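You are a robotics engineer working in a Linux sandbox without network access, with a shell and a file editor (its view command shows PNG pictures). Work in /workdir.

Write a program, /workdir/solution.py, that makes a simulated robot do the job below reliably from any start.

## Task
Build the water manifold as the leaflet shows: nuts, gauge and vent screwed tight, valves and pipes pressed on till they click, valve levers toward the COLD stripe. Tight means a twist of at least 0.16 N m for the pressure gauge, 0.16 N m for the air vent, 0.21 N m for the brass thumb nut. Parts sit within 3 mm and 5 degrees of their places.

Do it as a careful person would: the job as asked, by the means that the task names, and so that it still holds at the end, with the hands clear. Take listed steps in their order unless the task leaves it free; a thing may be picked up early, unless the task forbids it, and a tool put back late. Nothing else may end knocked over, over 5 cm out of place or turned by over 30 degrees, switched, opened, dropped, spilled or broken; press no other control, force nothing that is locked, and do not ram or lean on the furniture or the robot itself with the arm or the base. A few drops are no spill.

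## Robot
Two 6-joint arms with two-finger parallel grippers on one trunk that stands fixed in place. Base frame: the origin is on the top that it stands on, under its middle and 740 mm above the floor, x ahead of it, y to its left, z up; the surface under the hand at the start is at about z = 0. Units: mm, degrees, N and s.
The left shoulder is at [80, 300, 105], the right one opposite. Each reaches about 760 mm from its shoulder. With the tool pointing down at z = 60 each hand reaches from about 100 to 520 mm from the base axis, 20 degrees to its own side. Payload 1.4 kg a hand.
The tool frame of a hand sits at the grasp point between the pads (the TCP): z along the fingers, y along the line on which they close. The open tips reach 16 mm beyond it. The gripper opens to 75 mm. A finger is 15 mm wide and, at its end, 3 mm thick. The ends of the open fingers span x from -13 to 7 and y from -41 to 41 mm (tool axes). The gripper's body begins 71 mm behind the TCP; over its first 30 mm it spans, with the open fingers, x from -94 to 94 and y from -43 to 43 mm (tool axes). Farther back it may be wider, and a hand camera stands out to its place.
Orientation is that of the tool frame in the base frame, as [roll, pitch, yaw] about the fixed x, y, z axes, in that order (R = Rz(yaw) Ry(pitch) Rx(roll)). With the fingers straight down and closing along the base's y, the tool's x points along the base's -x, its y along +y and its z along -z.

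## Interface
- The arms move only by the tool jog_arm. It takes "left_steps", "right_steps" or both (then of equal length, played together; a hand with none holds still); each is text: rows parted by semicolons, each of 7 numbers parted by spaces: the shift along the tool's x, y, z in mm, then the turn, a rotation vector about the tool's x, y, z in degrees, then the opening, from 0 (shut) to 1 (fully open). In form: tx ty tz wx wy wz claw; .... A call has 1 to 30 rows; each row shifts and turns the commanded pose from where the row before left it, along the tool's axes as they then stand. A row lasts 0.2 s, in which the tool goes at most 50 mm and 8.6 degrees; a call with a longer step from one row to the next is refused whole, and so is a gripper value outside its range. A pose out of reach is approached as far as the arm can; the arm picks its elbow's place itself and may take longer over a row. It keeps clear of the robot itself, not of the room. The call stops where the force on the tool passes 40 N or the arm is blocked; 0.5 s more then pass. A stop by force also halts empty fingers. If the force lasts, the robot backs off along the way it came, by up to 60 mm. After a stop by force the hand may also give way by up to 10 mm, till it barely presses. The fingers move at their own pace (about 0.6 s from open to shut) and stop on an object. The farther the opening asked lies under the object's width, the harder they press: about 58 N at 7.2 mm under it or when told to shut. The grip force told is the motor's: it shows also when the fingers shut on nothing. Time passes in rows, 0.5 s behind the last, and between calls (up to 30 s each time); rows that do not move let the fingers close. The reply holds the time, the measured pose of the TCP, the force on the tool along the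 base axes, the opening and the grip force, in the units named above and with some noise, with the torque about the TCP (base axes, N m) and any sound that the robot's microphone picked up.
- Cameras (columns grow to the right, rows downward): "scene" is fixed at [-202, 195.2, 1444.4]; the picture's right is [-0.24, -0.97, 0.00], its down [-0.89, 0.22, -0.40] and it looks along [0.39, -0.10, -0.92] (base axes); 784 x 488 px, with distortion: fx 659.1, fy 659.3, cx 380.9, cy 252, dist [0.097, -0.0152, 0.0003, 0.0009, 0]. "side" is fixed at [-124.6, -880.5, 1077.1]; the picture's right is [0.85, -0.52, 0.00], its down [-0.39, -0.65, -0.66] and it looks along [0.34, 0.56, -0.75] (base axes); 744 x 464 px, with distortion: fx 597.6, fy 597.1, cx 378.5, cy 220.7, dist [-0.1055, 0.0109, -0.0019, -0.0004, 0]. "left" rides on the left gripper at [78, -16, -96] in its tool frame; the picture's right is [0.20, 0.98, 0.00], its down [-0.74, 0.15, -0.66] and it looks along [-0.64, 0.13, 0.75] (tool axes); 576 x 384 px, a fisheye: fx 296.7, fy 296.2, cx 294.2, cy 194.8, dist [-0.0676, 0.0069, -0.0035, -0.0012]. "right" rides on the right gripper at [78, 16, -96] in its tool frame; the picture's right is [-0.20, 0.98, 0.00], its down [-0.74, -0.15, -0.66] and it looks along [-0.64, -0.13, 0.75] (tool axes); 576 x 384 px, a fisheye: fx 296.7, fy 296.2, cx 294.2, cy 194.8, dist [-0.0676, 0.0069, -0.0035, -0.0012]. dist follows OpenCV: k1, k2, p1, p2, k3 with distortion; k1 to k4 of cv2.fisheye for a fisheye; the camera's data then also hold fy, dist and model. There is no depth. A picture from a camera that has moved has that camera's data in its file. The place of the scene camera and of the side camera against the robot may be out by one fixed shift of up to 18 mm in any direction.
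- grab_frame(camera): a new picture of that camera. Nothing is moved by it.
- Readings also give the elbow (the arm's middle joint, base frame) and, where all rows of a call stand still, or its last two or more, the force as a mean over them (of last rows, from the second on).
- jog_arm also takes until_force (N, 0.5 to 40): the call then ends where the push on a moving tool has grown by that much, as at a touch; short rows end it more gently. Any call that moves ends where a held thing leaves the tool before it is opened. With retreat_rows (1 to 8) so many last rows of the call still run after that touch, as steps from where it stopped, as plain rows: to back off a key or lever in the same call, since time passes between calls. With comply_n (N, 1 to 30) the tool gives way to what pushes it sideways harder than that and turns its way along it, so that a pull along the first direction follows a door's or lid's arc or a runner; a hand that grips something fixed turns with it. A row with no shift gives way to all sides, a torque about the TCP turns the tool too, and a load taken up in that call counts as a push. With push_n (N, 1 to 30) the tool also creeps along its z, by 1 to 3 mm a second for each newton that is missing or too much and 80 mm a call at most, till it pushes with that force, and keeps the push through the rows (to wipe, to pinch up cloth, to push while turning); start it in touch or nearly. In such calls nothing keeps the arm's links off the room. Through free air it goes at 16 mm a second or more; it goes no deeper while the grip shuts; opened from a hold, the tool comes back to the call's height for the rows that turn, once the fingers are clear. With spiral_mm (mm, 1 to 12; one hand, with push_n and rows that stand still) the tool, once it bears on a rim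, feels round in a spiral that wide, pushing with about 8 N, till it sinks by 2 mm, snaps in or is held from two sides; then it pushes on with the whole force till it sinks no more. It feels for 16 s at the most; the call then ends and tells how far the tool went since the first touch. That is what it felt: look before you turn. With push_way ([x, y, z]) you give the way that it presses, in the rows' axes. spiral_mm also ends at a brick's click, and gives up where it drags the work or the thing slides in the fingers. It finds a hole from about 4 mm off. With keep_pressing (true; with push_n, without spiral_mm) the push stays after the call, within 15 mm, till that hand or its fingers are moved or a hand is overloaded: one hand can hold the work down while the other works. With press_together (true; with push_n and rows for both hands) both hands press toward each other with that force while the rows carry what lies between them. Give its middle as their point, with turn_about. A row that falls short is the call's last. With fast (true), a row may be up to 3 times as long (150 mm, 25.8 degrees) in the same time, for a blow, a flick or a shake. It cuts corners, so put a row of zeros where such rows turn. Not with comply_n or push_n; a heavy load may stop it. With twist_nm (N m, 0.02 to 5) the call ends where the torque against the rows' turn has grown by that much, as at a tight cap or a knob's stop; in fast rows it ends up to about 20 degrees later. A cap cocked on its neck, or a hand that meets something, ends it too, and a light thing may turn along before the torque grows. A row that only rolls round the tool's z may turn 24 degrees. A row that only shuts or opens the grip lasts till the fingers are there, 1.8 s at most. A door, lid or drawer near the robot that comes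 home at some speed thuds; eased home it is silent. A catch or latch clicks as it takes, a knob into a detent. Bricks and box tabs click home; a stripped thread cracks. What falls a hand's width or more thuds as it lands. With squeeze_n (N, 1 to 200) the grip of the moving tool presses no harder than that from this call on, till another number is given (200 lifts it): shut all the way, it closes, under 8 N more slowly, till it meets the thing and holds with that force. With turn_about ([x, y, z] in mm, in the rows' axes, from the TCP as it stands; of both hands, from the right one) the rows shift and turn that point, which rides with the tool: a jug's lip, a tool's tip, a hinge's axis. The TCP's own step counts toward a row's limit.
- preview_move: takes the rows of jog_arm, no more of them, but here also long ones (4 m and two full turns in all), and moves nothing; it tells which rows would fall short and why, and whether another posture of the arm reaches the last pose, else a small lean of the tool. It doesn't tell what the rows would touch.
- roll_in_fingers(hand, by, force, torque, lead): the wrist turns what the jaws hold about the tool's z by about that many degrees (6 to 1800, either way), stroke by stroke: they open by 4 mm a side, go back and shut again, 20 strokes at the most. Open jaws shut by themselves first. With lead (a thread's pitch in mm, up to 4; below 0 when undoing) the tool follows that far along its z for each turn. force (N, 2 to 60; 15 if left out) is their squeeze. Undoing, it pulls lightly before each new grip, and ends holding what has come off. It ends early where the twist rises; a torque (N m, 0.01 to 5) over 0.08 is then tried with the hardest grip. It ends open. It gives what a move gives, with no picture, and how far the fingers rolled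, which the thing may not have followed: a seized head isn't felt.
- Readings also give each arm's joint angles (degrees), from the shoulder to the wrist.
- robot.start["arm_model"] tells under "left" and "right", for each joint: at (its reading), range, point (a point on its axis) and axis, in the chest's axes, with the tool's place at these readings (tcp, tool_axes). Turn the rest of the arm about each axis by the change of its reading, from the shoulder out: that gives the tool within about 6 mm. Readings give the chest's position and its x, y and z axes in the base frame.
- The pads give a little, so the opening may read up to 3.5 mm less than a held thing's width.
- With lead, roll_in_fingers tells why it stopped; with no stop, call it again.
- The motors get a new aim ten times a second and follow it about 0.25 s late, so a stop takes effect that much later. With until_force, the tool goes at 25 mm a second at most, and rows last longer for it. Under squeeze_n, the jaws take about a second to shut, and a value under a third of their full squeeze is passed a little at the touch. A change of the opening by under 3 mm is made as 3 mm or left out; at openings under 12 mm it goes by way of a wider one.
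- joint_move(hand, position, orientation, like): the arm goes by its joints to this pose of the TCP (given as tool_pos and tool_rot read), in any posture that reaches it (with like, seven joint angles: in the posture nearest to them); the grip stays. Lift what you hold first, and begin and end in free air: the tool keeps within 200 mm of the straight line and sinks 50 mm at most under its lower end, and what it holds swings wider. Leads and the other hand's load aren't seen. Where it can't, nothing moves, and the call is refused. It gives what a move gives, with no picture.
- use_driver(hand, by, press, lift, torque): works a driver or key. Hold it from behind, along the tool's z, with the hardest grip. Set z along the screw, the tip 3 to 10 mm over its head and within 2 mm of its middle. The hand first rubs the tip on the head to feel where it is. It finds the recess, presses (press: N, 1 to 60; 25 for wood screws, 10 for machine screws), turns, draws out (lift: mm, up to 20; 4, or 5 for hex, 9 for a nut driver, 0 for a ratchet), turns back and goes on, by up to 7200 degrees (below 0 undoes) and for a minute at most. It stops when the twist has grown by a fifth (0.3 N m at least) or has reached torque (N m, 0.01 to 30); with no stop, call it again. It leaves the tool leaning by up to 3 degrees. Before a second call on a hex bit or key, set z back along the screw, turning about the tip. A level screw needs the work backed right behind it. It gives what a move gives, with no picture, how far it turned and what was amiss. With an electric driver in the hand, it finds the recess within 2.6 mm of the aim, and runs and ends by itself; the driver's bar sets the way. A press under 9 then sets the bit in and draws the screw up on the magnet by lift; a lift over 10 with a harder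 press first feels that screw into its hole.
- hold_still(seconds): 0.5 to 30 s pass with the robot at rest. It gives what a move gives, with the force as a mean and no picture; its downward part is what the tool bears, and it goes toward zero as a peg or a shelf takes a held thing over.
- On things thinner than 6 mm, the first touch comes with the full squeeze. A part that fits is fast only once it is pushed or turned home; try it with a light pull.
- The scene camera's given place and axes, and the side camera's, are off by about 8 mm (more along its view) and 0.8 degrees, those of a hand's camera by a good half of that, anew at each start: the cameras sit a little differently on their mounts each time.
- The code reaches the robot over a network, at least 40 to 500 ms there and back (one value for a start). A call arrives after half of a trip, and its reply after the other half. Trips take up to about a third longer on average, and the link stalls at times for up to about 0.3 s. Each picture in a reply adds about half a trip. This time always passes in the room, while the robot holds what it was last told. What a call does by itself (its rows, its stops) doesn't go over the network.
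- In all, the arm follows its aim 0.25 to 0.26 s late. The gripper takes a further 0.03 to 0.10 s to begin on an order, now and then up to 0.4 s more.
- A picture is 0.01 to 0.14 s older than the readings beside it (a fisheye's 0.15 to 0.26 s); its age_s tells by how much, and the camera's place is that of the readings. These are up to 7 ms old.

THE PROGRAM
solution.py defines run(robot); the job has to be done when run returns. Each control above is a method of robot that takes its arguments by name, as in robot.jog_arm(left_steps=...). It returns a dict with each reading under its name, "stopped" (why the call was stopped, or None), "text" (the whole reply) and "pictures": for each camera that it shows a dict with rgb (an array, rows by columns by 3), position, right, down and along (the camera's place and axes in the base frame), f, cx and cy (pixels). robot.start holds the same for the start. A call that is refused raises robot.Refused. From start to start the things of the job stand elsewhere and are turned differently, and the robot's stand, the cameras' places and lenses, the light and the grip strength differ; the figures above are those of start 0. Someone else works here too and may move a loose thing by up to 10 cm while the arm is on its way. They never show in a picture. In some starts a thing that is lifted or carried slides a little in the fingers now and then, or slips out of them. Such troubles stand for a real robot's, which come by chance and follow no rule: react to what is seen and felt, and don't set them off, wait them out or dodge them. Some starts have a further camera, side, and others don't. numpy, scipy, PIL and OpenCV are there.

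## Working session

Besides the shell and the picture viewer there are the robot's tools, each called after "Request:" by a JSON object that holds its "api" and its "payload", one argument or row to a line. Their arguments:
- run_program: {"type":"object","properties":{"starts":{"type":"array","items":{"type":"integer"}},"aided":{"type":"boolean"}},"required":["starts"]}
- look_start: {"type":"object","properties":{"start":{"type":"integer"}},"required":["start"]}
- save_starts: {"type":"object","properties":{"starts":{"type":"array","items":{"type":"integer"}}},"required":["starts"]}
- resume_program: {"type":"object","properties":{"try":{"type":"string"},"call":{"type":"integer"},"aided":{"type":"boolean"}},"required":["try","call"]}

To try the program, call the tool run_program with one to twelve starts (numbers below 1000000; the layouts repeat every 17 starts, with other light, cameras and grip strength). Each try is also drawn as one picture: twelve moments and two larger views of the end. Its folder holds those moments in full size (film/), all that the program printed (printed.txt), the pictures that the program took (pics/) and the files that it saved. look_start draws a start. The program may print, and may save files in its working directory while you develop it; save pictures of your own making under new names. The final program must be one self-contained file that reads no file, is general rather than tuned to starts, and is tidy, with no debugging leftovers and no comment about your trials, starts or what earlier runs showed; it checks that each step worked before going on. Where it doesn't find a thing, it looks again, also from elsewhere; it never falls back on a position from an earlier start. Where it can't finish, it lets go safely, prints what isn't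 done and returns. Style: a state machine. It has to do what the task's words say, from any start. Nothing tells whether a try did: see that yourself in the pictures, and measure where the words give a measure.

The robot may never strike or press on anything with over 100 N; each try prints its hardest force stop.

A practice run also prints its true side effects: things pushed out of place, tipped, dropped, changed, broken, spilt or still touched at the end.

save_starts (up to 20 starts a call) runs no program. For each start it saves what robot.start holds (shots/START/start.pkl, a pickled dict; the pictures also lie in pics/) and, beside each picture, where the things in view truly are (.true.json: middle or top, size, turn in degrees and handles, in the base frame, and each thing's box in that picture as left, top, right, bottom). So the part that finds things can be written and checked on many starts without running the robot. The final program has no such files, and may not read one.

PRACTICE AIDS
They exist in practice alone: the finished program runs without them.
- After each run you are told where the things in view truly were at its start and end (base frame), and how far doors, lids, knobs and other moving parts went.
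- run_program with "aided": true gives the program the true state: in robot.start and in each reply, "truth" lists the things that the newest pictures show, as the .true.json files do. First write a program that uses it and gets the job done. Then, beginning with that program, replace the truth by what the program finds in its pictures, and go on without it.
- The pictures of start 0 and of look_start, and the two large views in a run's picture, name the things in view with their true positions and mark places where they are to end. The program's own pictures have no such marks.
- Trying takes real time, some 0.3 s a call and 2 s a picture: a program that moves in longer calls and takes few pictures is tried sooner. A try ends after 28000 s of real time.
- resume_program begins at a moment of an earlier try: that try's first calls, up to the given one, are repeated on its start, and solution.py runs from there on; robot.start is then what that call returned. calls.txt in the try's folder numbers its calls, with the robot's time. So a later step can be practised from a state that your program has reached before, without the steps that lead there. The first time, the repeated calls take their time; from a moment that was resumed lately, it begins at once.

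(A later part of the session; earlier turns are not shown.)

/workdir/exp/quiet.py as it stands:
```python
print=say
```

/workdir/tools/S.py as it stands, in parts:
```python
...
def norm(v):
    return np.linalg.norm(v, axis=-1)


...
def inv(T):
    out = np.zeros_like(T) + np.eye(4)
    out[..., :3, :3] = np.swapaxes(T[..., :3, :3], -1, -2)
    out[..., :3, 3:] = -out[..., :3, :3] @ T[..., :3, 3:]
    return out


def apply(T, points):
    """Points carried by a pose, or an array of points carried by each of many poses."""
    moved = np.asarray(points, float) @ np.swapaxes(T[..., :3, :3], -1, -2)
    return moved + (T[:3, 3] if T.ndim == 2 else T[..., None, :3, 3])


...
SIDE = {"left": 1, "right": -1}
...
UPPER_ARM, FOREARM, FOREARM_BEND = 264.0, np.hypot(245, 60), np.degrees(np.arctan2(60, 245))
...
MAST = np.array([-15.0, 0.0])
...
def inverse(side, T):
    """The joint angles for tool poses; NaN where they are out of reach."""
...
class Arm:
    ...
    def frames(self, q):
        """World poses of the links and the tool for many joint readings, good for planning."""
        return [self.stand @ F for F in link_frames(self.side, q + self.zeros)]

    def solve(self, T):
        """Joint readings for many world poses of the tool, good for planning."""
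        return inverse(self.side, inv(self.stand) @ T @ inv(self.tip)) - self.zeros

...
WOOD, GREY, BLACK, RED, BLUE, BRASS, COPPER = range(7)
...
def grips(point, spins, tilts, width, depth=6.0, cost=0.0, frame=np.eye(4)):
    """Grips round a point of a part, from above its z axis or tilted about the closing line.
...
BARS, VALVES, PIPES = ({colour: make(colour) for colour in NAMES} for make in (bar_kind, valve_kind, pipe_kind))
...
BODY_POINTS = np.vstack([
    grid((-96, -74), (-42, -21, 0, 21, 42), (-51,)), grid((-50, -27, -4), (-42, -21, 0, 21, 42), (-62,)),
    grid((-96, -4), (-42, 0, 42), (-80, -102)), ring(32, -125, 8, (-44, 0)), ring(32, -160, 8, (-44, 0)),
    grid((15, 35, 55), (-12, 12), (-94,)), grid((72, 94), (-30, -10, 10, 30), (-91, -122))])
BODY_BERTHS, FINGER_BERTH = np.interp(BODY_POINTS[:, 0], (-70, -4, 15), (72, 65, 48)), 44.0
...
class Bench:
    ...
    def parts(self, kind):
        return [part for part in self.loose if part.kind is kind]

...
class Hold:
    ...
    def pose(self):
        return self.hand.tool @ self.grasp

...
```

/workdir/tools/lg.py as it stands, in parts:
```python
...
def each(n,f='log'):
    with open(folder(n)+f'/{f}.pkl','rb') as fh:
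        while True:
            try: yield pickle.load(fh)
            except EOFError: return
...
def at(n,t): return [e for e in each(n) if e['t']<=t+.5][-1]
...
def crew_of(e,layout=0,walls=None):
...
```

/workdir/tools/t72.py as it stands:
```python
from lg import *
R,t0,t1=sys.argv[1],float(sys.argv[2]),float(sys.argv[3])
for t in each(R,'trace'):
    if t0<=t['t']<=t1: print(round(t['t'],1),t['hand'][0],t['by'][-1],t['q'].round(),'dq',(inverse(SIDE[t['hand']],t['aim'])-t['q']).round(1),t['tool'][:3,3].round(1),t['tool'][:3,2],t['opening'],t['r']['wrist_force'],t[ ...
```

View /workdir/v/a.png

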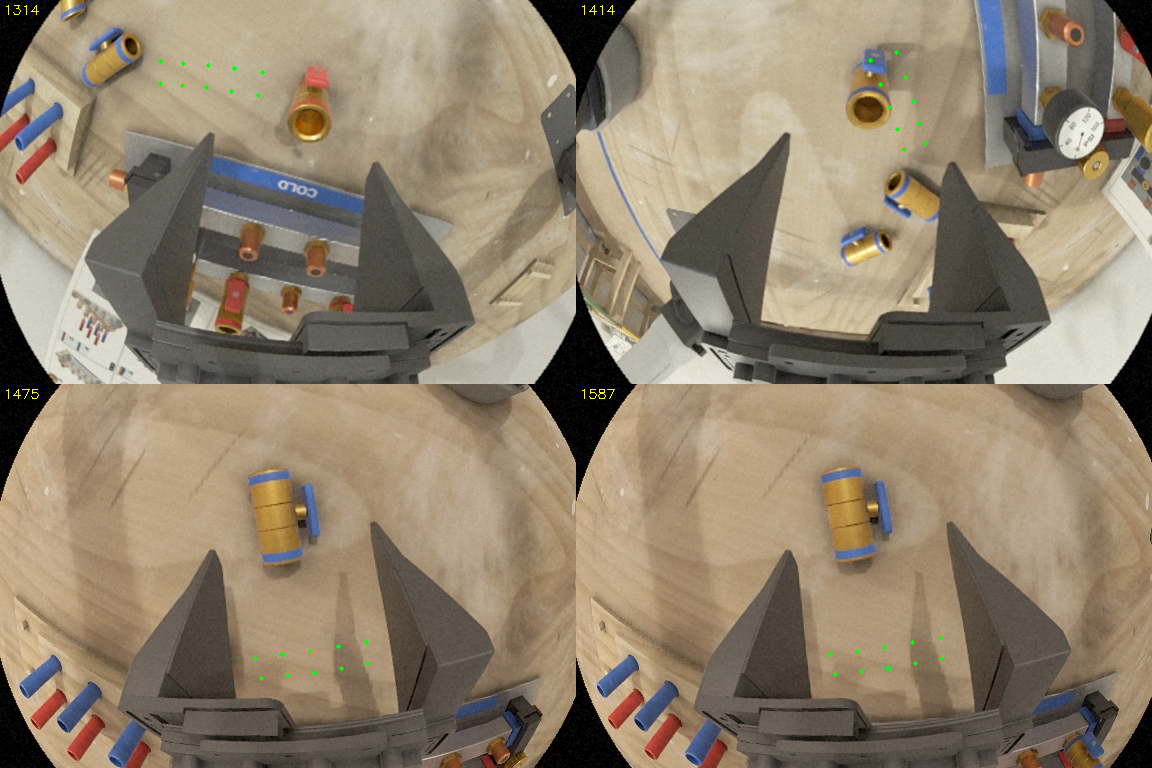

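```bash
cd /workdir/tools && python - <<'E'
from lg import *
rows=[]
for n in range(85,97):
    R=f'016_start{n}'
    for t in each(R,'trace'):
        if t['by'][-2:] in (['take','glide'],['set_down','glide']) and (t['opening']>0 or t['by'][-2]=='set_down'):
            P=apply(t['tool'],BODY_POINTS); k=P[:,2].argmin()
            if P[k,2]<30: rows.append((round(P[k,2],1),n,round(t['t']),t['by'][-2],BODY_POINTS[k].round().tolist(),t['q'].round().tolist(),(inverse(SIDE[t['hand']],t['aim'])-t['q']).round(1).tolist(),t['r']['wrist_force'],t['text'][:1]))
for r in sorted(rows):
    if r[4][0]<0 and r[3]=='take': print(*r)
print(len(rows))
E
grep -rl "leant" ../runs/*/say.txt ../runs/*/calls.txt 2>/dev/null | head; grep -h "1479\.\|1590\." ../runs/016_start90/calls.txt | cut -c1-300
```

```text
1.5 90 835 take [-96.0, -42.0, -51.0] [85.0, 14.0, 129.0, 51.0, 124.0, -62.0] [0.0, 0.7, 0.1, -0.2, 0.4, 0.1] [0.2, 0.1, 1.2] []
7.5 96 1637 take [-96.0, 42.0, -51.0] [72.0, 26.0, 110.0, 56.0, 123.0, -74.0] [0.1, 0.3, 0.5, -0.5, 0.4, -0.8] [-1.0, 2.3, 1.5] []
7.6 94 1062 take [-96.0, -42.0, -51.0] [-35.0, 26.0, 113.0, 66.0, 62.0, 49.0] [-0.2, 0.0, 0.9, -0.4, 0.1, -0.2] [0.5, 0.5, 1.7] []
8.1 91 941 take [-96.0, 42.0, -51.0] [-44.0, 19.0, 123.0, 66.0, 66.0, 39.0] [0.3, 0.5, 0.2, -0.2, 0.4, 0.3] [-0.2, -0.3, 1.7] []
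8.3 93 1558 take [-96.0, 42.0, -51.0] [33.0, 44.0, 82.0, 57.0, 53.0, 93.0] [0.2, 0.6, 0.6, -0.6, 0.4, 0.6] [0.8, 0.0, 2.5] []
8.4 94 1366 take [-96.0, 42.0, -51.0] [-24.0, 17.0, 126.0, 57.0, 58.0, 61.0] [0.3, 0.5, 0.5, -0.5, 0.3, 0.4] [0.6, -1.7, 1.2] []
8.7 90 1517 take [-96.0, 42.0, -51.0] [81.0, 33.0, 98.0, 59.0, 121.0, -64.0] [0.3, 0.6, 0.5, -0.3, 0.5, 0.3] [0.4, 0.6, 2.4] []
8.8 90 886 take [-96.0, -42.0, -51.0] [79.0, 32.0, 99.0, 59.0, 121.0, -65.0] [0.1, 0.8, 0.2, -0.4, 0.7, 0.1] [-0.2, -0.5, 1.7] []
8.8 90 1222 take [-96.0, 42.0, -51.0] [81.0, 33.0, 98.0, 59.0, 121.0, -64.0] [0.1, 0.7, 0.3, -0.2, 0.4, 0.2] [0.7, -0.2, 2.1] []
8.8 90 1614 take [-96.0, 42.0, -51.0] [53.0, 36.0, 94.0, 51.0, 54.0, 81.0] [0.2, 0.6, 0.4, -0.3, 0.4, 0.3] [0.1, 1.3, 1.8] []
8.8 91 1542 take [-96.0, -42.0, -51.0] [76.0, 45.0, 79.0, 50.0, 122.0, -108.0] [0.1, 1.0, -0.1, -0.0, 0.6, -0.3] [0.6, -0.2, 0.9] []
8.9 89 1482 take [-96.0, 42.0, -51.0] [-9.0, 16.0, 129.0, 69.0, 81.0, 16.0] [-0.5, 0.4, 0.3, -0.5, 0.3, -0.0] [0.2, -0.4, 1.9] []
9.0 94 1619 take [-96.0, -42.0, -51.0] [80.0, 11.0, 132.0, 53.0, 122.0, -67.0] [0.2, 0.7, 0.4, -0.5, 0.4, 0.3] [0.1, -0.4, 0.6] []
9.5 95 1611 take [-96.0, -42.0, -51.0] [-34.0, -4.0, 149.0, 53.0, 59.0, 55.0] [0.3, 0.7, 0.4, -0.7, 0.4, 0.3] [0.0, 0.0, 2.7] []
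9.7 95 1425 take [-96.0, -42.0, -51.0] [42.0, 28.0, 109.0, 67.0, 115.0, -45.0] [0.2, 0.9, 0.2, -0.3, 0.6, 0.3] [0.5, -0.1, 1.4] []
10.3 91 1104 take [-96.0, 42.0, -51.0] [51.0, 11.0, 132.0, 52.0, 122.0, -69.0] [0.2, 0.7, 0.6, -0.6, 0.8, 0.4] [0.4, -0.7, 3.0] []
13.1 85 1626 take [-96.0, -42.0, -51.0] [8.0, 22.0, 117.0, 66.0, 117.0, -46.0] [0.1, 0.7, 0.3, -0.4, 0.5, 0.2] [-0.2, 1.1, 1.4] []
13.4 93 1651 take [-96.0, -42.0, -51.0] [20.0, 37.0, 93.0, 64.0, 55.0, 77.0] [0.4, 0.6, 0.3, -0.2, 0.6, 0.2] [1.1, 0.4, 1.9] []
13.6 93 1464 take [-96.0, -42.0, -51.0] [24.0, 38.0, 91.0, 62.0, 55.0, 82.0] [0.2, 0.5, 0.6, -0.5, 0.4, 0.2] [0.5, 0.1, 1.5] []
15.7 95 1339 take [-96.0, -42.0, -51.0] [-17.0, 35.0, 95.0, 64.0, 59.0, 73.0] [0.3, 0.8, 0.7, -0.7, 0.4, 0.3] [1.2, 0.4, 1.1] []
16.1 88 1531 take [-96.0, -42.0, -51.0] [-72.0, 23.0, 112.0, 65.0, 74.0, 35.0] [-0.6, -0.1, 0.6, -0.2, 0.6, 0.5] [0.7, -0.2, 2.1] []
16.4 91 1189 take [-96.0, -42.0, -51.0] [-8.0, 43.0, 81.0, 66.0, 56.0, 79.0] [0.2, 1.0, -0.1, 0.3, 0.6, 0.1] [1.3, 0.5, 1.7] []
17.2 89 1252 take [-96.0, -42.0, -51.0] [53.0, 21.0, 117.0, 60.0, 64.0, 59.0] [-0.3, 0.5, 0.4, 0.0, 0.2, -1.0] [-0.2, -0.4, 1.7] []
17.3 90 937 take [-96.0, -42.0, -51.0] [54.0, 22.0, 114.0, 68.0, 80.0, 18.0] [0.3, 0.9, -0.0, -0.2, 0.3, 0.2] [-1.0, 0.4, 1.7] []
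17.6 92 1263 take [-96.0, 42.0, -51.0] [-68.0, 17.0, 122.0, 65.0, 72.0, 37.0] [-0.3, 0.4, 0.6, -1.0, 0.1, 0.3] [-0.8, 1.1, 1.8] []
17.7 85 938 take [-96.0, 42.0, -51.0] [-28.0, 39.0, 89.0, 78.0, 77.0, 30.0] [0.3, 1.0, 0.0, -0.3, 0.2, 0.3] [1.5, -2.6, 0.9] []
17.8 89 1615 take [-96.0, 42.0, -51.0] [31.0, 32.0, 101.0, 77.0, 80.0, 19.0] [0.2, 0.3, 0.7, -0.6, 0.3, 0.3] [0.5, 0.3, 2.0] []
18.0 85 1455 take [-96.0, 42.0, -51.0] [30.0, 14.0, 125.0, 55.0, 115.0, -57.0] [0.1, 0.6, 0.2, -0.1, 0.3, -0.1] [1.3, -1.1, 1.6] []
18.3 86 1094 take [-96.0, 42.0, -51.0] [-20.0, 24.0, 113.0, 66.0, 70.0, 36.0] [0.3, 0.4, 0.3, -0.5, 0.3, -0.2] [-0.3, -0.3, 1.9] []
18.4 91 1305 take [-96.0, 42.0, -51.0] [-28.0, 20.0, 118.0, 60.0, 64.0, 57.0] [0.2, 0.5, 0.5, -0.6, 0.4, 0.3] [-1.2, -1.1, 1.4] []
18.7 95 1674 take [-96.0, 42.0, -51.0] [3.0, 36.0, 93.0, 80.0, 95.0, -10.0] [0.1, 0.6, 0.3, -0.4, 0.3, 0.2] [-2.0, 0.1, 0.9] []
19.0 96 1540 take [-96.0, 42.0, -51.0] [70.0, 39.0, 85.0, 59.0, 118.0, -81.0] [0.1, 0.7, 0.3, -0.2, 0.6, 0.2] [0.0, 0.8, 1.2] []
19.1 91 1376 take [-96.0, 42.0, -51.0] [37.0, 21.0, 117.0, 68.0, 71.0, 34.0] [0.1, 0.8, 0.2, -0.3, 0.3, 0.0] [0.6, -0.2, 1.6] []
19.2 92 1332 take [-96.0, -42.0, -51.0] [81.0, 36.0, 93.0, 73.0, 112.0, -44.0] [-0.5, 1.5, -0.3, -0.2, 0.8, 0.5] [0.0, 1.1, 1.6] []
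19.5 96 1445 take [-96.0, 42.0, -51.0] [77.0, 41.0, 82.0, 65.0, 117.0, -72.0] [0.2, 1.1, -0.2, 0.1, 0.6, 0.3] [0.6, 1.2, 1.4] []
19.6 85 1526 take [-96.0, 42.0, -51.0] [-54.0, 37.0, 91.0, 78.0, 80.0, 19.0] [0.3, 0.8, 0.2, -0.2, 0.3, 0.2] [-1.1, 1.3, 1.8] []
19.6 89 1411 take [-96.0, -42.0, -51.0] [-5.0, 40.0, 86.0, 71.0, 118.0, -64.0] [0.3, 1.3, -0.9, 0.2, 0.2, -0.2] [0.5, 0.0, 1.5] []
19.8 93 1033 take [-96.0, -42.0, -51.0] [54.0, 51.0, 63.0, 79.0, 118.0, -63.0] [0.2, 0.7, 0.5, -0.5, 0.4, 0.1] [-0.2, 0.0, 1.1] []
19.8 96 1352 take [-96.0, -42.0, -51.0] [-22.0, 27.0, 107.0, 69.0, 71.0, 33.0] [-0.1, 0.9, 0.1, -0.3, 0.3, 0.2] [0.8, 0.1, 2.1] []
20.6 89 1088 take [-96.0, 42.0, -51.0] [-46.0, 25.0, 110.0, 68.0, 71.0, 41.0] [0.3, 1.0, 0.3, -0.5, 0.2, 0.3] [-0.2, -0.4, 1.5] []
20.8 91 1276 take [-96.0, -42.0, -51.0] [79.0, 37.0, 91.0, 79.0, 107.0, -40.0] [0.1, 0.6, 0.3, -0.3, 0.2, 0.2] [-0.4, -1.6, 2.0] []
21.8 86 1420 take [-96.0, -42.0, -51.0] [-38.0, 13.0, 126.0, 58.0, 66.0, 48.0] [0.4, 0.5, 0.5, -0.5, 0.3, 0.4] [0.0, -0.5, 1.1] []
23.9 89 892 take [-96.0, 42.0, -51.0] [-20.0, 16.0, 124.0, 74.0, 103.0, -14.0] [-0.3, -0.2, 1.7, -0.8, -0.2, 1.0] [0.3, 1.3, 1.8] []
23.9 90 1479 take [-96.0, -42.0, -51.0] [50.0, 35.0, 93.0, 77.0, 79.0, 18.0] [0.2, 1.3, 0.7, -1.1, 0.4, 0.2] [1.4, 0.7, 2.4] ['the right forearm leant on something, up to 6 N']
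24.2 90 1590 take [-96.0, -42.0, -51.0] [50.0, 35.0, 93.0, 77.0, 79.0, 18.0] [0.2, 1.4, 0.6, -1.3, 0.4, 0.3] [1.4, 0.8, 2.8] ['the right forearm leant on something, up to 6 N']
24.3 85 1140 take [-96.0, -42.0, -51.0] [-52.0, 28.0, 102.0, 59.0, 64.0, 62.0] [0.1, 0.9, 0.6, -0.5, 0.3, 0.3] [-1.0, 0.2, 1.1] []
172
663 1479.0 s jog_arm
724 1590.5 s jog_arm
```

```bash
cd /workdir/tools && python t72.py 016_start94 1218 1241 | cut -c1-130;  python t72.py 016_start94 1432 1490 | cut -c1-130; python - <<'E'
from lg import *
R='016_start94'
for t,g in ((1226,161),(1240,134),(1456,162),(1500,129)):
    e=at(R,t); C=crew_of(e,94); p=min(C.bench.parts(VALVES[RED]),key=lambda p:norm(p.centre-[166,-187,11])); arm=C.hands[1].arm
    tool=p.pose@p.kind.grips[g]; q=arm.solve(tool); F=arm.frames(q[None]); P=apply(tool,BODY_POINTS)
    near=apply(inv(F[1][0]),P); near[:,2]-=near[:,2].clip(0,UPPER_ARM); d=norm(near)-BODY_BERTHS; k=d.argmin()
    dm=norm(P[:,:2]-MAST); ds=norm(P[:,:2]-[60,-300])
    print(t,g,q.round(),'upper',d.min().round(),BODY_POINTS[k].round(),'mast',dm.min().round(),P[dm.argmin()].round(),'shoulder',ds.min().round(),P[ds.argmin()].round(),BODY_POINTS[ds.argmin()].round(),'wrist',F[4][0,:3,3].round(),F[3][0,:3,3].round())
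E
```

```text
1218.9 l glide [ 20. -18. 119.  79.  89. 113.] dq [ 0.2  0.2 -0.6  0.4 -0.1 -0.1] [240.1 189.  126.4] [-0.01  0.01 -1.  ] 50 [-0.2
1225.2 l follow [  0. -36.  95. -15.  91.  -1.] dq [-0.7  0.1 -0.7 -0.1 -0.5  0.7] [303.  300.5 634.8] [0.7  0.03 0.72] 50 [0.0, 0
1226.0 r anchor [ -1. -36.  95. -15.  89.   1.] dq [ 0.3  0.1  0.3  0.1  0.2 -0.3] [ 283.5 -298.9  646.4] [0.66 0.   0.75] 48 [0.3
1230.5 r follow [  54.  -29.  133.   79.   89. -113.] dq [ 0.7  0.4  0.6 -0.1 -0.2  0.2] [ 173.3 -195.8   94.7] [-0.01 -0.   -1.  
1238.1 r follow [ 79. -25. 142.  70. 131.  99.] dq [-0.3 -0.2  0.6 -0.5  0.5 -0.2] [ 149.7 -176.6   58.5] [ 0.64 -0.19 -0.74] 58 [
1240.5 r settle [ 81. -22. 145.  69. 133. 103.] dq [0.4 0.2 0.5 0.  0.3 0.5] [ 151.9 -182.3   43.3] [ 0.67 -0.23 -0.71] 58 [0.1, -
1433.3 r follow [ 12. -27. 135.  76.  78.  85.] dq [ 0.   0.2  0.7  0.1 -0.5 -0.2] [ 172.2 -196.1   94.6] [-0.06  0.19 -0.98] 75 [
1440.0 r follow [ 80. -25. 142.  71. 131. 101.] dq [0.1 0.1 0.3 0.4 0.6 0.1] [ 149.5 -175.    58.8] [ 0.64 -0.19 -0.74] 58 [0.3, -
1442.3 r settle [ 81. -22. 145.  69. 133. 103.] dq [ 0.5  0.5  0.3 -0.2  0.5  0.5] [ 151.1 -183.8   43.2] [ 0.66 -0.23 -0.71] 58 [
1447.7 r follow [ 77.  -6. 125.  76. 110.   1.] dq [ 0.   0.7  0.1 -0.4 -0.4 -0.1] [ 134.8 -172.1   87. ] [ 0.3  -0.28 -0.91] 58 [
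1448.7 r set_opening [ 77.  -6. 125.  76. 110.   1.] dq [ 0.1  0.7  0.  -0.2 -0.3  0.1] [ 134.8 -171.6   86.6] [ 0.29 -0.28 -0.92]
1449.5 r picture [ 77.  -6. 125.  76. 110.   1.] dq [ 0.1  0.7  0.  -0.2 -0.3  0.1] [ 134.8 -171.7   86.6] [ 0.29 -0.28 -0.92] 75 
1456.1 r follow [ 91. -20. 145.  65. 114. -69.] dq [-0.   0.7  0.2 -0.3  0.5 -0.1] [ 152.8 -177.    57.8] [ 0.43 -0.12 -0.9 ] 75 [
1458.9 r follow [ 75. -29. 136.  75. 101. -77.] dq [-0.1 -0.5 -0.8  0.7 -0.5 -0.2] [ 156.  -189.7   94.7] [ 0.2  -0.05 -0.98] 75 [
1467.3 r follow [ 79. -26. 142.  70. 131.  99.] dq [0.1 0.6 0.1 0.1 0.3 0.6] [ 151.1 -177.4   59.6] [ 0.64 -0.19 -0.74] 58 [1.1, -
1468.3 r follow [ 79. -26. 142.  70. 131.  99.] dq [ 0.2  0.5  0.1 -0.   0.3  0.5] [ 151.  -177.5   59.5] [ 0.64 -0.19 -0.74] 58 [
1470.7 r settle [ 81. -22. 145.  69. 133. 103.] dq [ 0.1  0.1  0.5 -0.6  0.6 -0. ] [ 150.5 -183.6   43.4] [ 0.66 -0.23 -0.71] 58 [
1476.2 r follow [ 15. -21. 132.  78.  80. 102.] dq [-0.2 -0.8  0.4  0.1 -0.6 -0.2] [ 184.  -190.9   92.2] [-0.15  0.14 -0.98] 58 [
1477.2 r set_opening [ 15. -21. 132.  78.  80. 102.] dq [-0.3 -0.6  0.4  0.1 -0.6 -0.3] [ 184.1 -191.    92.7] [-0.14  0.14 -0.98]
1477.9 r picture [ 15. -21. 132.  78.  80. 102.] dq [-0.3 -0.5  0.4  0.1 -0.6 -0.2] [ 184.  -191.    92.7] [-0.14  0.14 -0.98] 75 
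1486.5 r follow [ 91. -19. 144.  65. 115. -68.] dq [ 0.1  0.2  0.5 -0.3 -0.4 -0.4] [ 154.2 -174.    59.9] [ 0.44 -0.12 -0.89] 75 [
1226 161 [ 96.  -8. 152.  54. 121. -61.] upper 19.0 [  -4.   42. -102.] mast 115.0 [  38. -102.   48.] shoulder 97.0 [  87. -207.   55.] [-27.  42. -62.] wrist [  31. -144.  130.] [  28. -124.  201.]
1240 134 [ 81. -20. 150.  60. 133. 102.] upper 19.0 [  -4.  -42. -102.] mast 112.0 [  18. -107.   38.] shoulder 98.0 [  89. -206.   77.] [ -4. -42. -80.] wrist [  72. -156.  166.] [  73. -145.  239.]
1456 162 [ 93. -13. 151.  54. 117. -67.] upper 20.0 [  -4.   42. -102.] mast 117.0 [  42. -102.   62.] shoulder 98.0 [  91. -207.  107.] [  -4.   42. -102.] wrist [  41. -147.  142.] [  40. -132.  214.]
1500 129 [ 34. -15. 142.  56.  89.  52.] upper 39.0 [ -4. -42. -80.] mast 157.0 [  78. -126.  144.] shoulder 112.0 [  79. -190.  113.] [ 72. -30. -91.] wrist [ 199. -199.  187.] [ 198. -198.  261.]
```

```bash
cd /workdir && cp -r src old/src_016 && wc -l src/*.py && cat build.py && cat src/01_geometry.py
```

```text
   125 src/01_geometry.py
   125 src/02_arm.py
   346 src/03_vision.py
   241 src/04_parts.py
   182 src/05_terrain.py
   314 src/06_hand.py
   179 src/07_recognition.py
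   334 src/08_bench.py
   225 src/09_planning.py
   228 src/10_skills.py
   248 src/11_joints.py
   355 src/12_machine.py
  2902 total
import glob,sys
def build(extra=(),out='/workdir/solution.py'):
    s=''.join(open(f).read() for f in sorted(glob.glob('/workdir/src/[0-9]*.py'))+list(extra))
    open(out,'w').write(s)
if __name__=='__main__':
    build(out='/workdir/tools/S.py')
    if len(sys.argv)>1: build([] if sys.argv[1]=='final' else ['/workdir/exp/'+a+'.py' for a in sys.argv[1:]])
"""Builds the water manifold of the leaflet with two arms and their hand cameras.

Lengths are in mm and angles in degrees. A pose is a 4 x 4 matrix. World poses refer to the
table top; "read" poses are those that the robot reports and takes, which are a little off.
"""
import contextlib
import enum
import functools
import itertools
import time
from dataclasses import dataclass, field

import cv2
import numpy as np
from scipy.spatial import ConvexHull
from scipy.spatial.transform import Rotation

cv2.setNumThreads(1)


# ---------------------------------------------------------------------------------- geometry

UP = np.array([0.0, 0.0, 1.0])


def norm(v):
    return np.linalg.norm(v, axis=-1)


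def unit(v):
    v = np.asarray(v, float)
    return v / (norm(v)[..., None] + 1e-12)


def wrap(angle):
    return (angle + 180.0) % 360.0 - 180.0


def shift(x=0.0, y=0.0, z=0.0):
    T = np.zeros(np.broadcast(x, y, z).shape + (4, 4)) + np.eye(4)
    T[..., 0, 3], T[..., 1, 3], T[..., 2, 3] = x, y, z
    return T


def turn(axis, angle):
    """The pose turned about the x, y or z axis; an array of angles gives an array of poses."""
    i, j = {"x": (1, 2), "y": (2, 0), "z": (0, 1)}[axis]
    a = np.radians(angle)
    T = np.zeros(np.shape(a) + (4, 4)) + np.eye(4)
    T[..., i, i] = T[..., j, j] = np.cos(a)
    T[..., j, i] = np.sin(a)
    T[..., i, j] = -T[..., j, i]
    return T


def twist(x):
    """The pose of a shift x[:3] and a rotation vector x[3:]."""
    T = shift(*x[:3])
    T[:3, :3] = cv2.Rodrigues(np.radians(np.asarray(x[3:], float)))[0]
    return T


def untwist(T):
    return np.r_[T[:3, 3], Rotation.from_matrix(T[:3, :3]).as_rotvec(degrees=True)]


def inv(T):
    out = np.zeros_like(T) + np.eye(4)
    out[..., :3, :3] = np.swapaxes(T[..., :3, :3], -1, -2)
    out[..., :3, 3:] = -out[..., :3, :3] @ T[..., :3, 3:]
    return out


def apply(T, points):
    """Points carried by a pose, or an array of points carried by each of many poses."""
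    moved = np.asarray(points, float) @ np.swapaxes(T[..., :3, :3], -1, -2)
    return moved + (T[:3, 3] if T.ndim == 2 else T[..., None, :3, 3])


def gap(A, B):
    """Distance and angle between two poses."""
    d = untwist(inv(A) @ B)
    return norm(d[:3]), norm(d[3:])


def angle_between(a, b):
    return np.degrees(np.arccos(np.clip((unit(a) * unit(b)).sum(-1), -1.0, 1.0)))


def heading(v):
    return np.degrees(np.arctan2(v[..., 1], v[..., 0]))


def levelled(T):
    """The pose set flat on the table."""
    return shift(*T[:2, 3]) @ turn("z", heading(T[:3, 0]))


def turned_about(point, rotvec):
    """The world motion that turns things about a point."""
    return shift(*point) @ twist(np.r_[0, 0, 0, rotvec]) @ shift(*-np.asarray(point))


def swing(a, b):
    """The shortest rotation vector that takes direction a to direction b."""
    return unit(np.cross(a, b)) * angle_between(a, b)


def grid(*axes):
    return np.array(list(itertools.product(*axes)), float)


def ring(radius, z, count, centre=(0.0, 0.0), phase=0.0):
    a = np.radians(phase + np.arange(count) * 360.0 / count)
    return np.c_[centre[0] + radius * np.cos(a), centre[1] + radius * np.sin(a), np.full(count, z)]


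def thinned(points, spacing):
    """Some of the points, no two closer than the spacing, the outermost first."""
    points = points[np.argsort(-norm(points - points.mean(0)))]
    kept = []
    while len(points):
        kept.append(points[0])
        points = points[norm(points - points[0]) > spacing]
    return np.array(kept)
```

```bash
cd /workdir && cat src/08_bench.py
```

```text
# --------------------------------------------------------------------- what is on the table

CHART_STEP = 4
CHART = np.dstack([map_places()[::CHART_STEP, ::CHART_STEP], np.zeros(np.array(MAP_SHAPE) // CHART_STEP)])
OWN_SPACE = (CHART[..., 0] < 440) & (np.abs(CHART[..., 1]) < 390)
SURE = 0.45
LOOK_NOISE = np.diag([0.8, 0.8, 0.8, 0.4, 0.4, 0.4]) ** 2


def merged(*estimates):
    """The pose and the information that several pairs of pose and information come to."""
    base = estimates[0][0]
    total = sum(information for _, information in estimates)
    pull = sum(information @ untwist(inv(base) @ T) for T, information in estimates)
    return base @ twist(np.linalg.solve(total + 1e-3 * np.eye(6), pull)), total


@dataclass(eq=False)
class Part:
    """A loose part, and what the looks since it last moved have told about its pose.

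    Where the last look had it sunk into the table, it is the arm that is off by as much.
    """
    kind: Kind
    pose: np.ndarray
    quality: float = 0.0
    hole: tuple = None
    failures: int = 0
    sunk: float = 0.0
    handled: bool = False
    information: np.ndarray = field(default_factory=lambda: np.zeros((6, 6)))

    @property
    def centre(self):
        return apply(self.pose, self.kind.middle)

    @property
    def body(self):
        return self.kind.solids, self.pose

    def askew(self, skew):
        """The pose to which fingers that come a little askew, by this rotation vector, turn the part."""
        pose = turned_about(self.centre, skew) @ self.pose
        lowest = [apply(T, self.kind.hull)[:, 2].min() for T in (self.pose, pose)]
        return shift(z=0.6 * (lowest[0] - lowest[1])) @ pose

    def move(self, pose, quality):
        self.pose, self.quality, self.sunk, self.information = pose, quality, 0.0, np.zeros((6, 6))

    def turn_by(self, symmetry):
        """Describes the same place of the part in another of its equal frames."""
        R = np.kron(np.eye(2), symmetry[:3, :3])
        R[:3, 3:] = np.radians(np.cross(symmetry[:3, 3], symmetry[:3, :3].T).T)
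        self.pose, self.information = self.pose @ symmetry, R.T @ self.information @ R

    def turn_toward(self, pose, frames):
        self.turn_by(min(frames, key=lambda S: gap(self.pose @ S, pose)[1]))

    def update(self, sighting):
        kind, pose, told = self.kind, sighting.pose, sighting.fit.information
        estimates = [(pose, told @ np.linalg.inv(np.eye(6) + LOOK_NOISE @ told) + belief(pose, 30, 15))]
        distance, angle = gap(self.pose, pose)
        if distance < 7 and angle < 14:
            estimates.append((self.pose, 0.3 * self.information))
        else:
            self.quality = 0.0
        pose, self.information = merged(*estimates)
        rest, level = kind.resting(pose)
        if level:
            pose = merged((pose, self.information), (rest, belief(rest, (1e3, 1e3, 1.5), (0.3, 0.3, 1e3))))[0]
        self.sunk = max(0.0, -apply(pose, kind.hull)[:, 2].min())
        self.pose, self.quality = shift(z=self.sunk) @ pose, max(self.quality, sighting.quality)

    def clashes_with(self, other):
        """Whether this part and another one, or a sighting, claim the same room."""
        if CLAMP in (self.kind, other.kind) and NUT in (self.kind, other.kind):
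            return False
        mine = apply(self.pose, self.kind.middle + 0.6 * (self.kind.hull - self.kind.middle))
        theirs = apply(other.pose, other.kind.middle + 0.6 * (other.kind.hull - other.kind.middle))
        return norm(mine[:, None] - theirs).min() < 5


@dataclass(frozen=True)
class Joint:
    """How a part goes onto its seat. Heights are those of its foot above the seat.

    Out of line it first touches at the height entry; within the radius play it slips on. Led to the
    height probe, it is felt to be on if it gets below the height caught. A part that is laid is
    pushed by its bias along the plate's x, so that clamps stay off the coloured bands of the bars.
    A thread takes so many degrees and so much travel, and is then tried with a twist well over tight.
    """
    way: str
    entry: float
    probe: float
    caught: float
    play: float
    twist: float = 0.0
    degrees: float = 1.0
    travel: float = 0.0
    bias: float = 0.0


@dataclass(eq=False)
class Step:
    """One part of the leaflet. It is placed once the part is on its seat, and done once it is fast."""
    panel: int
    kind: Kind
    seat: np.ndarray
    joint: Joint
    carrier: "Step" = None
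    placed: bool = False
    fast: bool = False
    done: bool = False
    failures: int = 0
    fastenings: int = 0
    turned: float = 0.0

    @property
    def rise(self):
        """How high the part still stands above its seat, by the turns that it has had."""
        return 0.0 if self.fast else self.joint.travel * max(1 - self.turned / self.joint.degrees, 0.0)

    def solids(self):
        return [solid.placed(self.seat) for solid in self.kind.solids]


def leaflet():
    rows, ends = ((RED, BAR_Y), (BLUE, -BAR_Y)), (-SADDLE_X, SADDLE_X)
    bars = {colour: Step(2, BARS[colour], shift(0, y, 13.7), Joint("lay", 27, 11, 19.5, 2.0, bias=0.6))
            for colour, y in rows}
    clamps = [Step(3, CLAMP, shift(x, 0, 41.8), Joint("lay", 25, 11, 16.5, 1.3, bias=2.5 * np.sign(x))) for x in ends]
    nuts = [Step(4, NUT, shift(x, 0, 53.8), Joint("screw", 13, 4, 8.2, 1.3, 0.36, 2190, 7.4)) for x in ends]
    nipple = Joint("screw", 11.5, 1, 8.6, 1.8, 0.4, 1068, 4.4)
    fittings = [Step(5, kind, shift(NIPPLE_X, y, 48), nipple, bars[colour])
                for kind, (colour, y) in zip((VENT, GAUGE), rows)]
    valves = [Step(6 + (colour == BLUE), VALVES[colour], shift(x, y, 48), Joint("press", 19.5, 7, 13.5, 2.5),
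                   bars[colour]) for colour, y in rows for x in STUB_XS]
    pipes = [Step(8, PIPES[valve.kind.solids[1].colour], shift(z=35) @ valve.seat, Joint("press", 21, 8, 13.5, 1.5),
                  valve) for valve in valves]
    return [*bars.values(), *clamps, *nuts, *fittings, *valves, *pipes]


class Chart:
    """Where the table has been seen to be bare, where it is blocked, and where a look may be worthwhile."""

    def __init__(self):
        self.seen, self.wood, self.ridges = np.zeros((3, *CHART.shape[:2]))
        self.stood_on = np.zeros(CHART.shape[:2], bool)
        self.interest = 1.0 * in_workspace(CHART)

    def note(self, view, bodies, weight=1.0):
        uv = view.project(CHART)
        shows = view.inside(uv, 8) & (sample(view.mask(bodies + view.cover, 5).astype(np.uint8), uv) == 0)
        trust = weight * shows * (unit(view.eye - CHART)[..., 2] - 0.35).clip(0)
        mm = view.focal[0] / max(view.eye[2], 250)
        light = np.log(cv2.GaussianBlur(view.rgb[..., 1].astype(np.float32), (0, 0), 1.8 * mm) + 4)
        grooves = cv2.morphologyEx(light, cv2.MORPH_BLACKHAT, square(2 * round(7 * mm) + 1))
        self.seen += trust
        self.wood += trust * (view.colours(uv)[..., WOOD] > 0.5)
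        self.ridges += trust * sample(cv2.GaussianBlur(np.minimum(grooves, 0.4), (0, 0), 5.5 * mm), uv)
        self.interest *= 1 - 0.9 * shows * sight_value(view.eye, CHART)

    def mark(self, bodies):
        """Notes that what hides the table here is no wall, and forgets what has been taken for the table."""
        fresh = (grown(height_map(bodies), 20)[::CHART_STEP, ::CHART_STEP] > 0) & ~self.stood_on
        self.seen[fresh] = self.wood[fresh] = self.ridges[fresh] = 0
        self.stood_on |= fresh

    def bare(self):
        known = self.stood_on | (self.seen > 0)
        return known & (self.wood >= 0.6 * self.seen) & (self.ridges <= 0.07 * self.seen)

    def blocked(self):
        """The leaflet, the walls and any other wide stretch that is not seen to be table."""
        other = (~OWN_SPACE & ~self.stood_on & (self.wood <= 0.6 * self.seen)).astype(np.uint8)
        return cv2.morphologyEx(cv2.morphologyEx(other, cv2.MORPH_CLOSE, square(3)), cv2.MORPH_OPEN, square(7)) > 0

    def walls(self):
        """Heights of what blocks the table. They rise away from the robot, as a leaning leaflet does."""
        blocked = self.blocked()
        total = np.cumsum(blocked, 0)
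        run = total - np.maximum.accumulate(np.where(blocked, 0, total), 0)
        heights = np.where(blocked, 40 + 1.7 * run * CHART_STEP * CELL, 0)
        return np.kron(heights, np.ones((CHART_STEP, CHART_STEP))).astype(np.float32)

    def wonder(self, place, radius):
        """Makes a look round a place worthwhile."""
        self.interest = np.maximum(self.interest, np.exp(-norm(CHART[..., :2] - place[:2]) / radius))


class Bench:
    """The plate with what has been built on it, the rack and the loose parts."""

    def __init__(self):
        self.plate, self.rack, self.loose, self.steps = None, None, [], leaflet()
        self.chart, self.dropped, self.mishaps = Chart(), set(), []

    def assembly(self, without=()):
        """The solids of the plate and of all that is on it, in the plate's frame."""
        return PLATE.solids + [solid for step in self.steps if step.placed and step not in without
                               for solid in step.solids]

    def built(self, without=()):
        return [] if self.plate is None else [(self.assembly(without), self.plate)]

    def bodies(self, without=()):
        rack = [] if self.rack is None else [(RACK_WOOD, self.rack)]
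        return self.built(without) + rack + [part.body for part in self.loose if part not in without]

    def heights(self, without=()):
        """The height map of all but some loose parts or a step."""
        return np.maximum(height_map(self.bodies(without)), self.chart.walls())

    def parts(self, kind):
        return [part for part in self.loose if part.kind is kind]

    def lacking(self, kind, quality=0.0):
        """How many more parts of a kind are needed than have been seen that well."""
        return (sum(step.kind is kind and not step.placed for step in self.steps)
                - sum(part.quality >= quality for part in self.parts(kind)))

    def lose(self, part):
        self.loose.remove(part)
        self.chart.wonder(part.centre, 110)

    def drop(self, kind, place):
        self.dropped.add(kind)
        self.chart.wonder(place, 130)

    def on_plate(self, part):
        return (np.abs(apply(inv(self.plate), part.centre)[:2]) < (185, 95)).all()

    def absorb(self, view, reach):
        """Brings the known parts within reach of a view up to date, adds new ones, and returns both."""
        self.dropped = {kind for kind in self.dropped if self.lacking(kind, SURE) > 0}
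        evidence = Evidence(view)
        if self.dropped or any(self.on_plate(part) and not part.hole for part in self.loose):
            evidence.explain(self.built())
        else:
            evidence.hide(view.mask(self.built(), 3))
        seen, doubted = self.find_rack(evidence, reach), {}
        for part in sorted((part for part in self.loose if not part.hole), key=lambda part: -part.kind.radius):
            if self.on_plate(part):
                evidence.show(view.mask([part.body], 2))
            sighting = Sighting(evidence, part.kind, Fit(part.pose, None))
            if sighting.visible > 0.3 and norm(part.centre - view.eye) < reach + part.kind.radius:
                sighting = examine(evidence, part.kind, part.pose, self.bodies([part]))
                if not sighting.confirms(part):
                    doubted[part] = sighting
                    continue
                part.update(sighting)
                seen.append(part)
            evidence.hide(view.mask([part.body], 3))
        others = self.built() + [part.body for part in seen]
        needed = [step.kind for step in self.steps if not step.placed]
        pipes = [kind for kind in PIPES.values() if kind in self.dropped or kind in (part.kind for part in doubted)]
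        for kinds in (BARS.values(), SMALL_KINDS + pipes):
            for sighting in recognise(evidence, [kind for kind in kinds if kind in needed], others, reach):
                seen += self.admit(sighting, doubted)
        for part, sighting in doubted.items():
            if part in self.loose and part not in seen:
                if sighting.refuted:
                    self.lose(part)
                elif sighting.clear and sighting.quality > 0.6 * part.quality:
                    part.update(sighting)
                    seen.append(part)
        self.chart.mark(self.bodies([part for part in self.loose if part.quality < SURE and not part.hole]))
        self.chart.note(view, self.bodies())
        return [part for part in seen if part in self.loose]

    def admit(self, sighting, doubted):
        """Takes in a newly recognised part, unless one that has been seen better is in its place."""
        rivals = [part for part in self.loose if part.clashes_with(sighting)]
        if any(part.quality > 1.2 * sighting.quality and not (part in doubted and doubted[part].refuted)
               for part in rivals):
            return []
        if any(step.placed and Part(step.kind, self.plate @ step.seat).clashes_with(sighting) for step in self.steps):
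            return []
        part = next((part for part in rivals if part.kind is sighting.kind), Part(sighting.kind, sighting.pose))
        self.loose = [other for other in self.loose if other not in rivals] + [part]
        before = part.pose
        part.move(sighting.pose, 0.0)
        part.update(sighting)
        if part.handled:
            part.turn_toward(before, part.kind.likenesses)
        return [part]

    def find_top(self, part):
        """Settles which side is the top of a clamp, nut or pipe, which look the same either way up.

        A clamp that is found on its edge has tipped off its nearest neighbour, with its top away from that.
        """
        top, ways = part.pose[:3, 2], [other.centre - part.centre for other in self.loose if other is not part]
        tipped = part.kind is CLAMP and not part.handled and abs(top[2]) < 0.5 and ways
        if part.kind in (CLAMP, NUT, *PIPES.values()) and (top @ min(ways, key=norm) > 0 if tipped else top[2] < -0.5):
            part.turn_by(part.kind.over)

    def find_rack(self, evidence, reach):
        """Places the rack by the pipes that are still in it, and returns these if they are seen."""
        racked = [part for part in self.loose if part.hole]
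        holes = RACK_HOLES if self.rack is None else tuple(sorted(part.hole for part in racked))
        if not holes:
            return []
        kind, view, sighting = rack_kind(holes), evidence.view, None
        others = self.built() + [part.body for part in self.loose if not part.hole]
        if self.rack is not None:
            sighting = Sighting(evidence, kind, Fit(self.rack, None))
            if sighting.visible > 0.4 and norm(self.rack[:3, 3] - view.eye) < reach + 80:
                prior = belief(self.rack, (15, 15, 2), (0.5, 0.5, 2))
                sighting = Sighting(evidence, kind, fit(view, kind.solids, self.rack, prior, others, (10, 6, 3, 2)))
            elif racked[0].quality > 0:
                evidence.hide(view.mask([part.body for part in racked], 4))
                return []
        if sighting is None or sighting.fit.count == 0 or sighting.share < 0.2:
            if sighting is not None and sighting.fit.count and sighting.refuted and racked[0].quality > 0:
                self.chart.wonder(self.rack[:3, 3], 110)
                for part in racked:
                    part.quality = 0.0
            sighting = next((found for found in recognise(evidence, [kind], others, reach + 80)
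                             if found.visible > 0.9), None)
        if sighting is None or not sighting.clear:
            return []
        if self.rack is None:
            racked = [Part(PIPES[hole[0]], sighting.pose, hole=hole) for hole in holes]
            self.loose += racked
        self.rack = levelled(sighting.pose)
        for part in racked:
            part.move(self.rack @ shift(*part.hole[1:], 8), max(sighting.quality, SURE))
            part.sunk = -sighting.pose[2, 3]
        evidence.hide(view.mask([part.body for part in racked], 3))
        return racked
```

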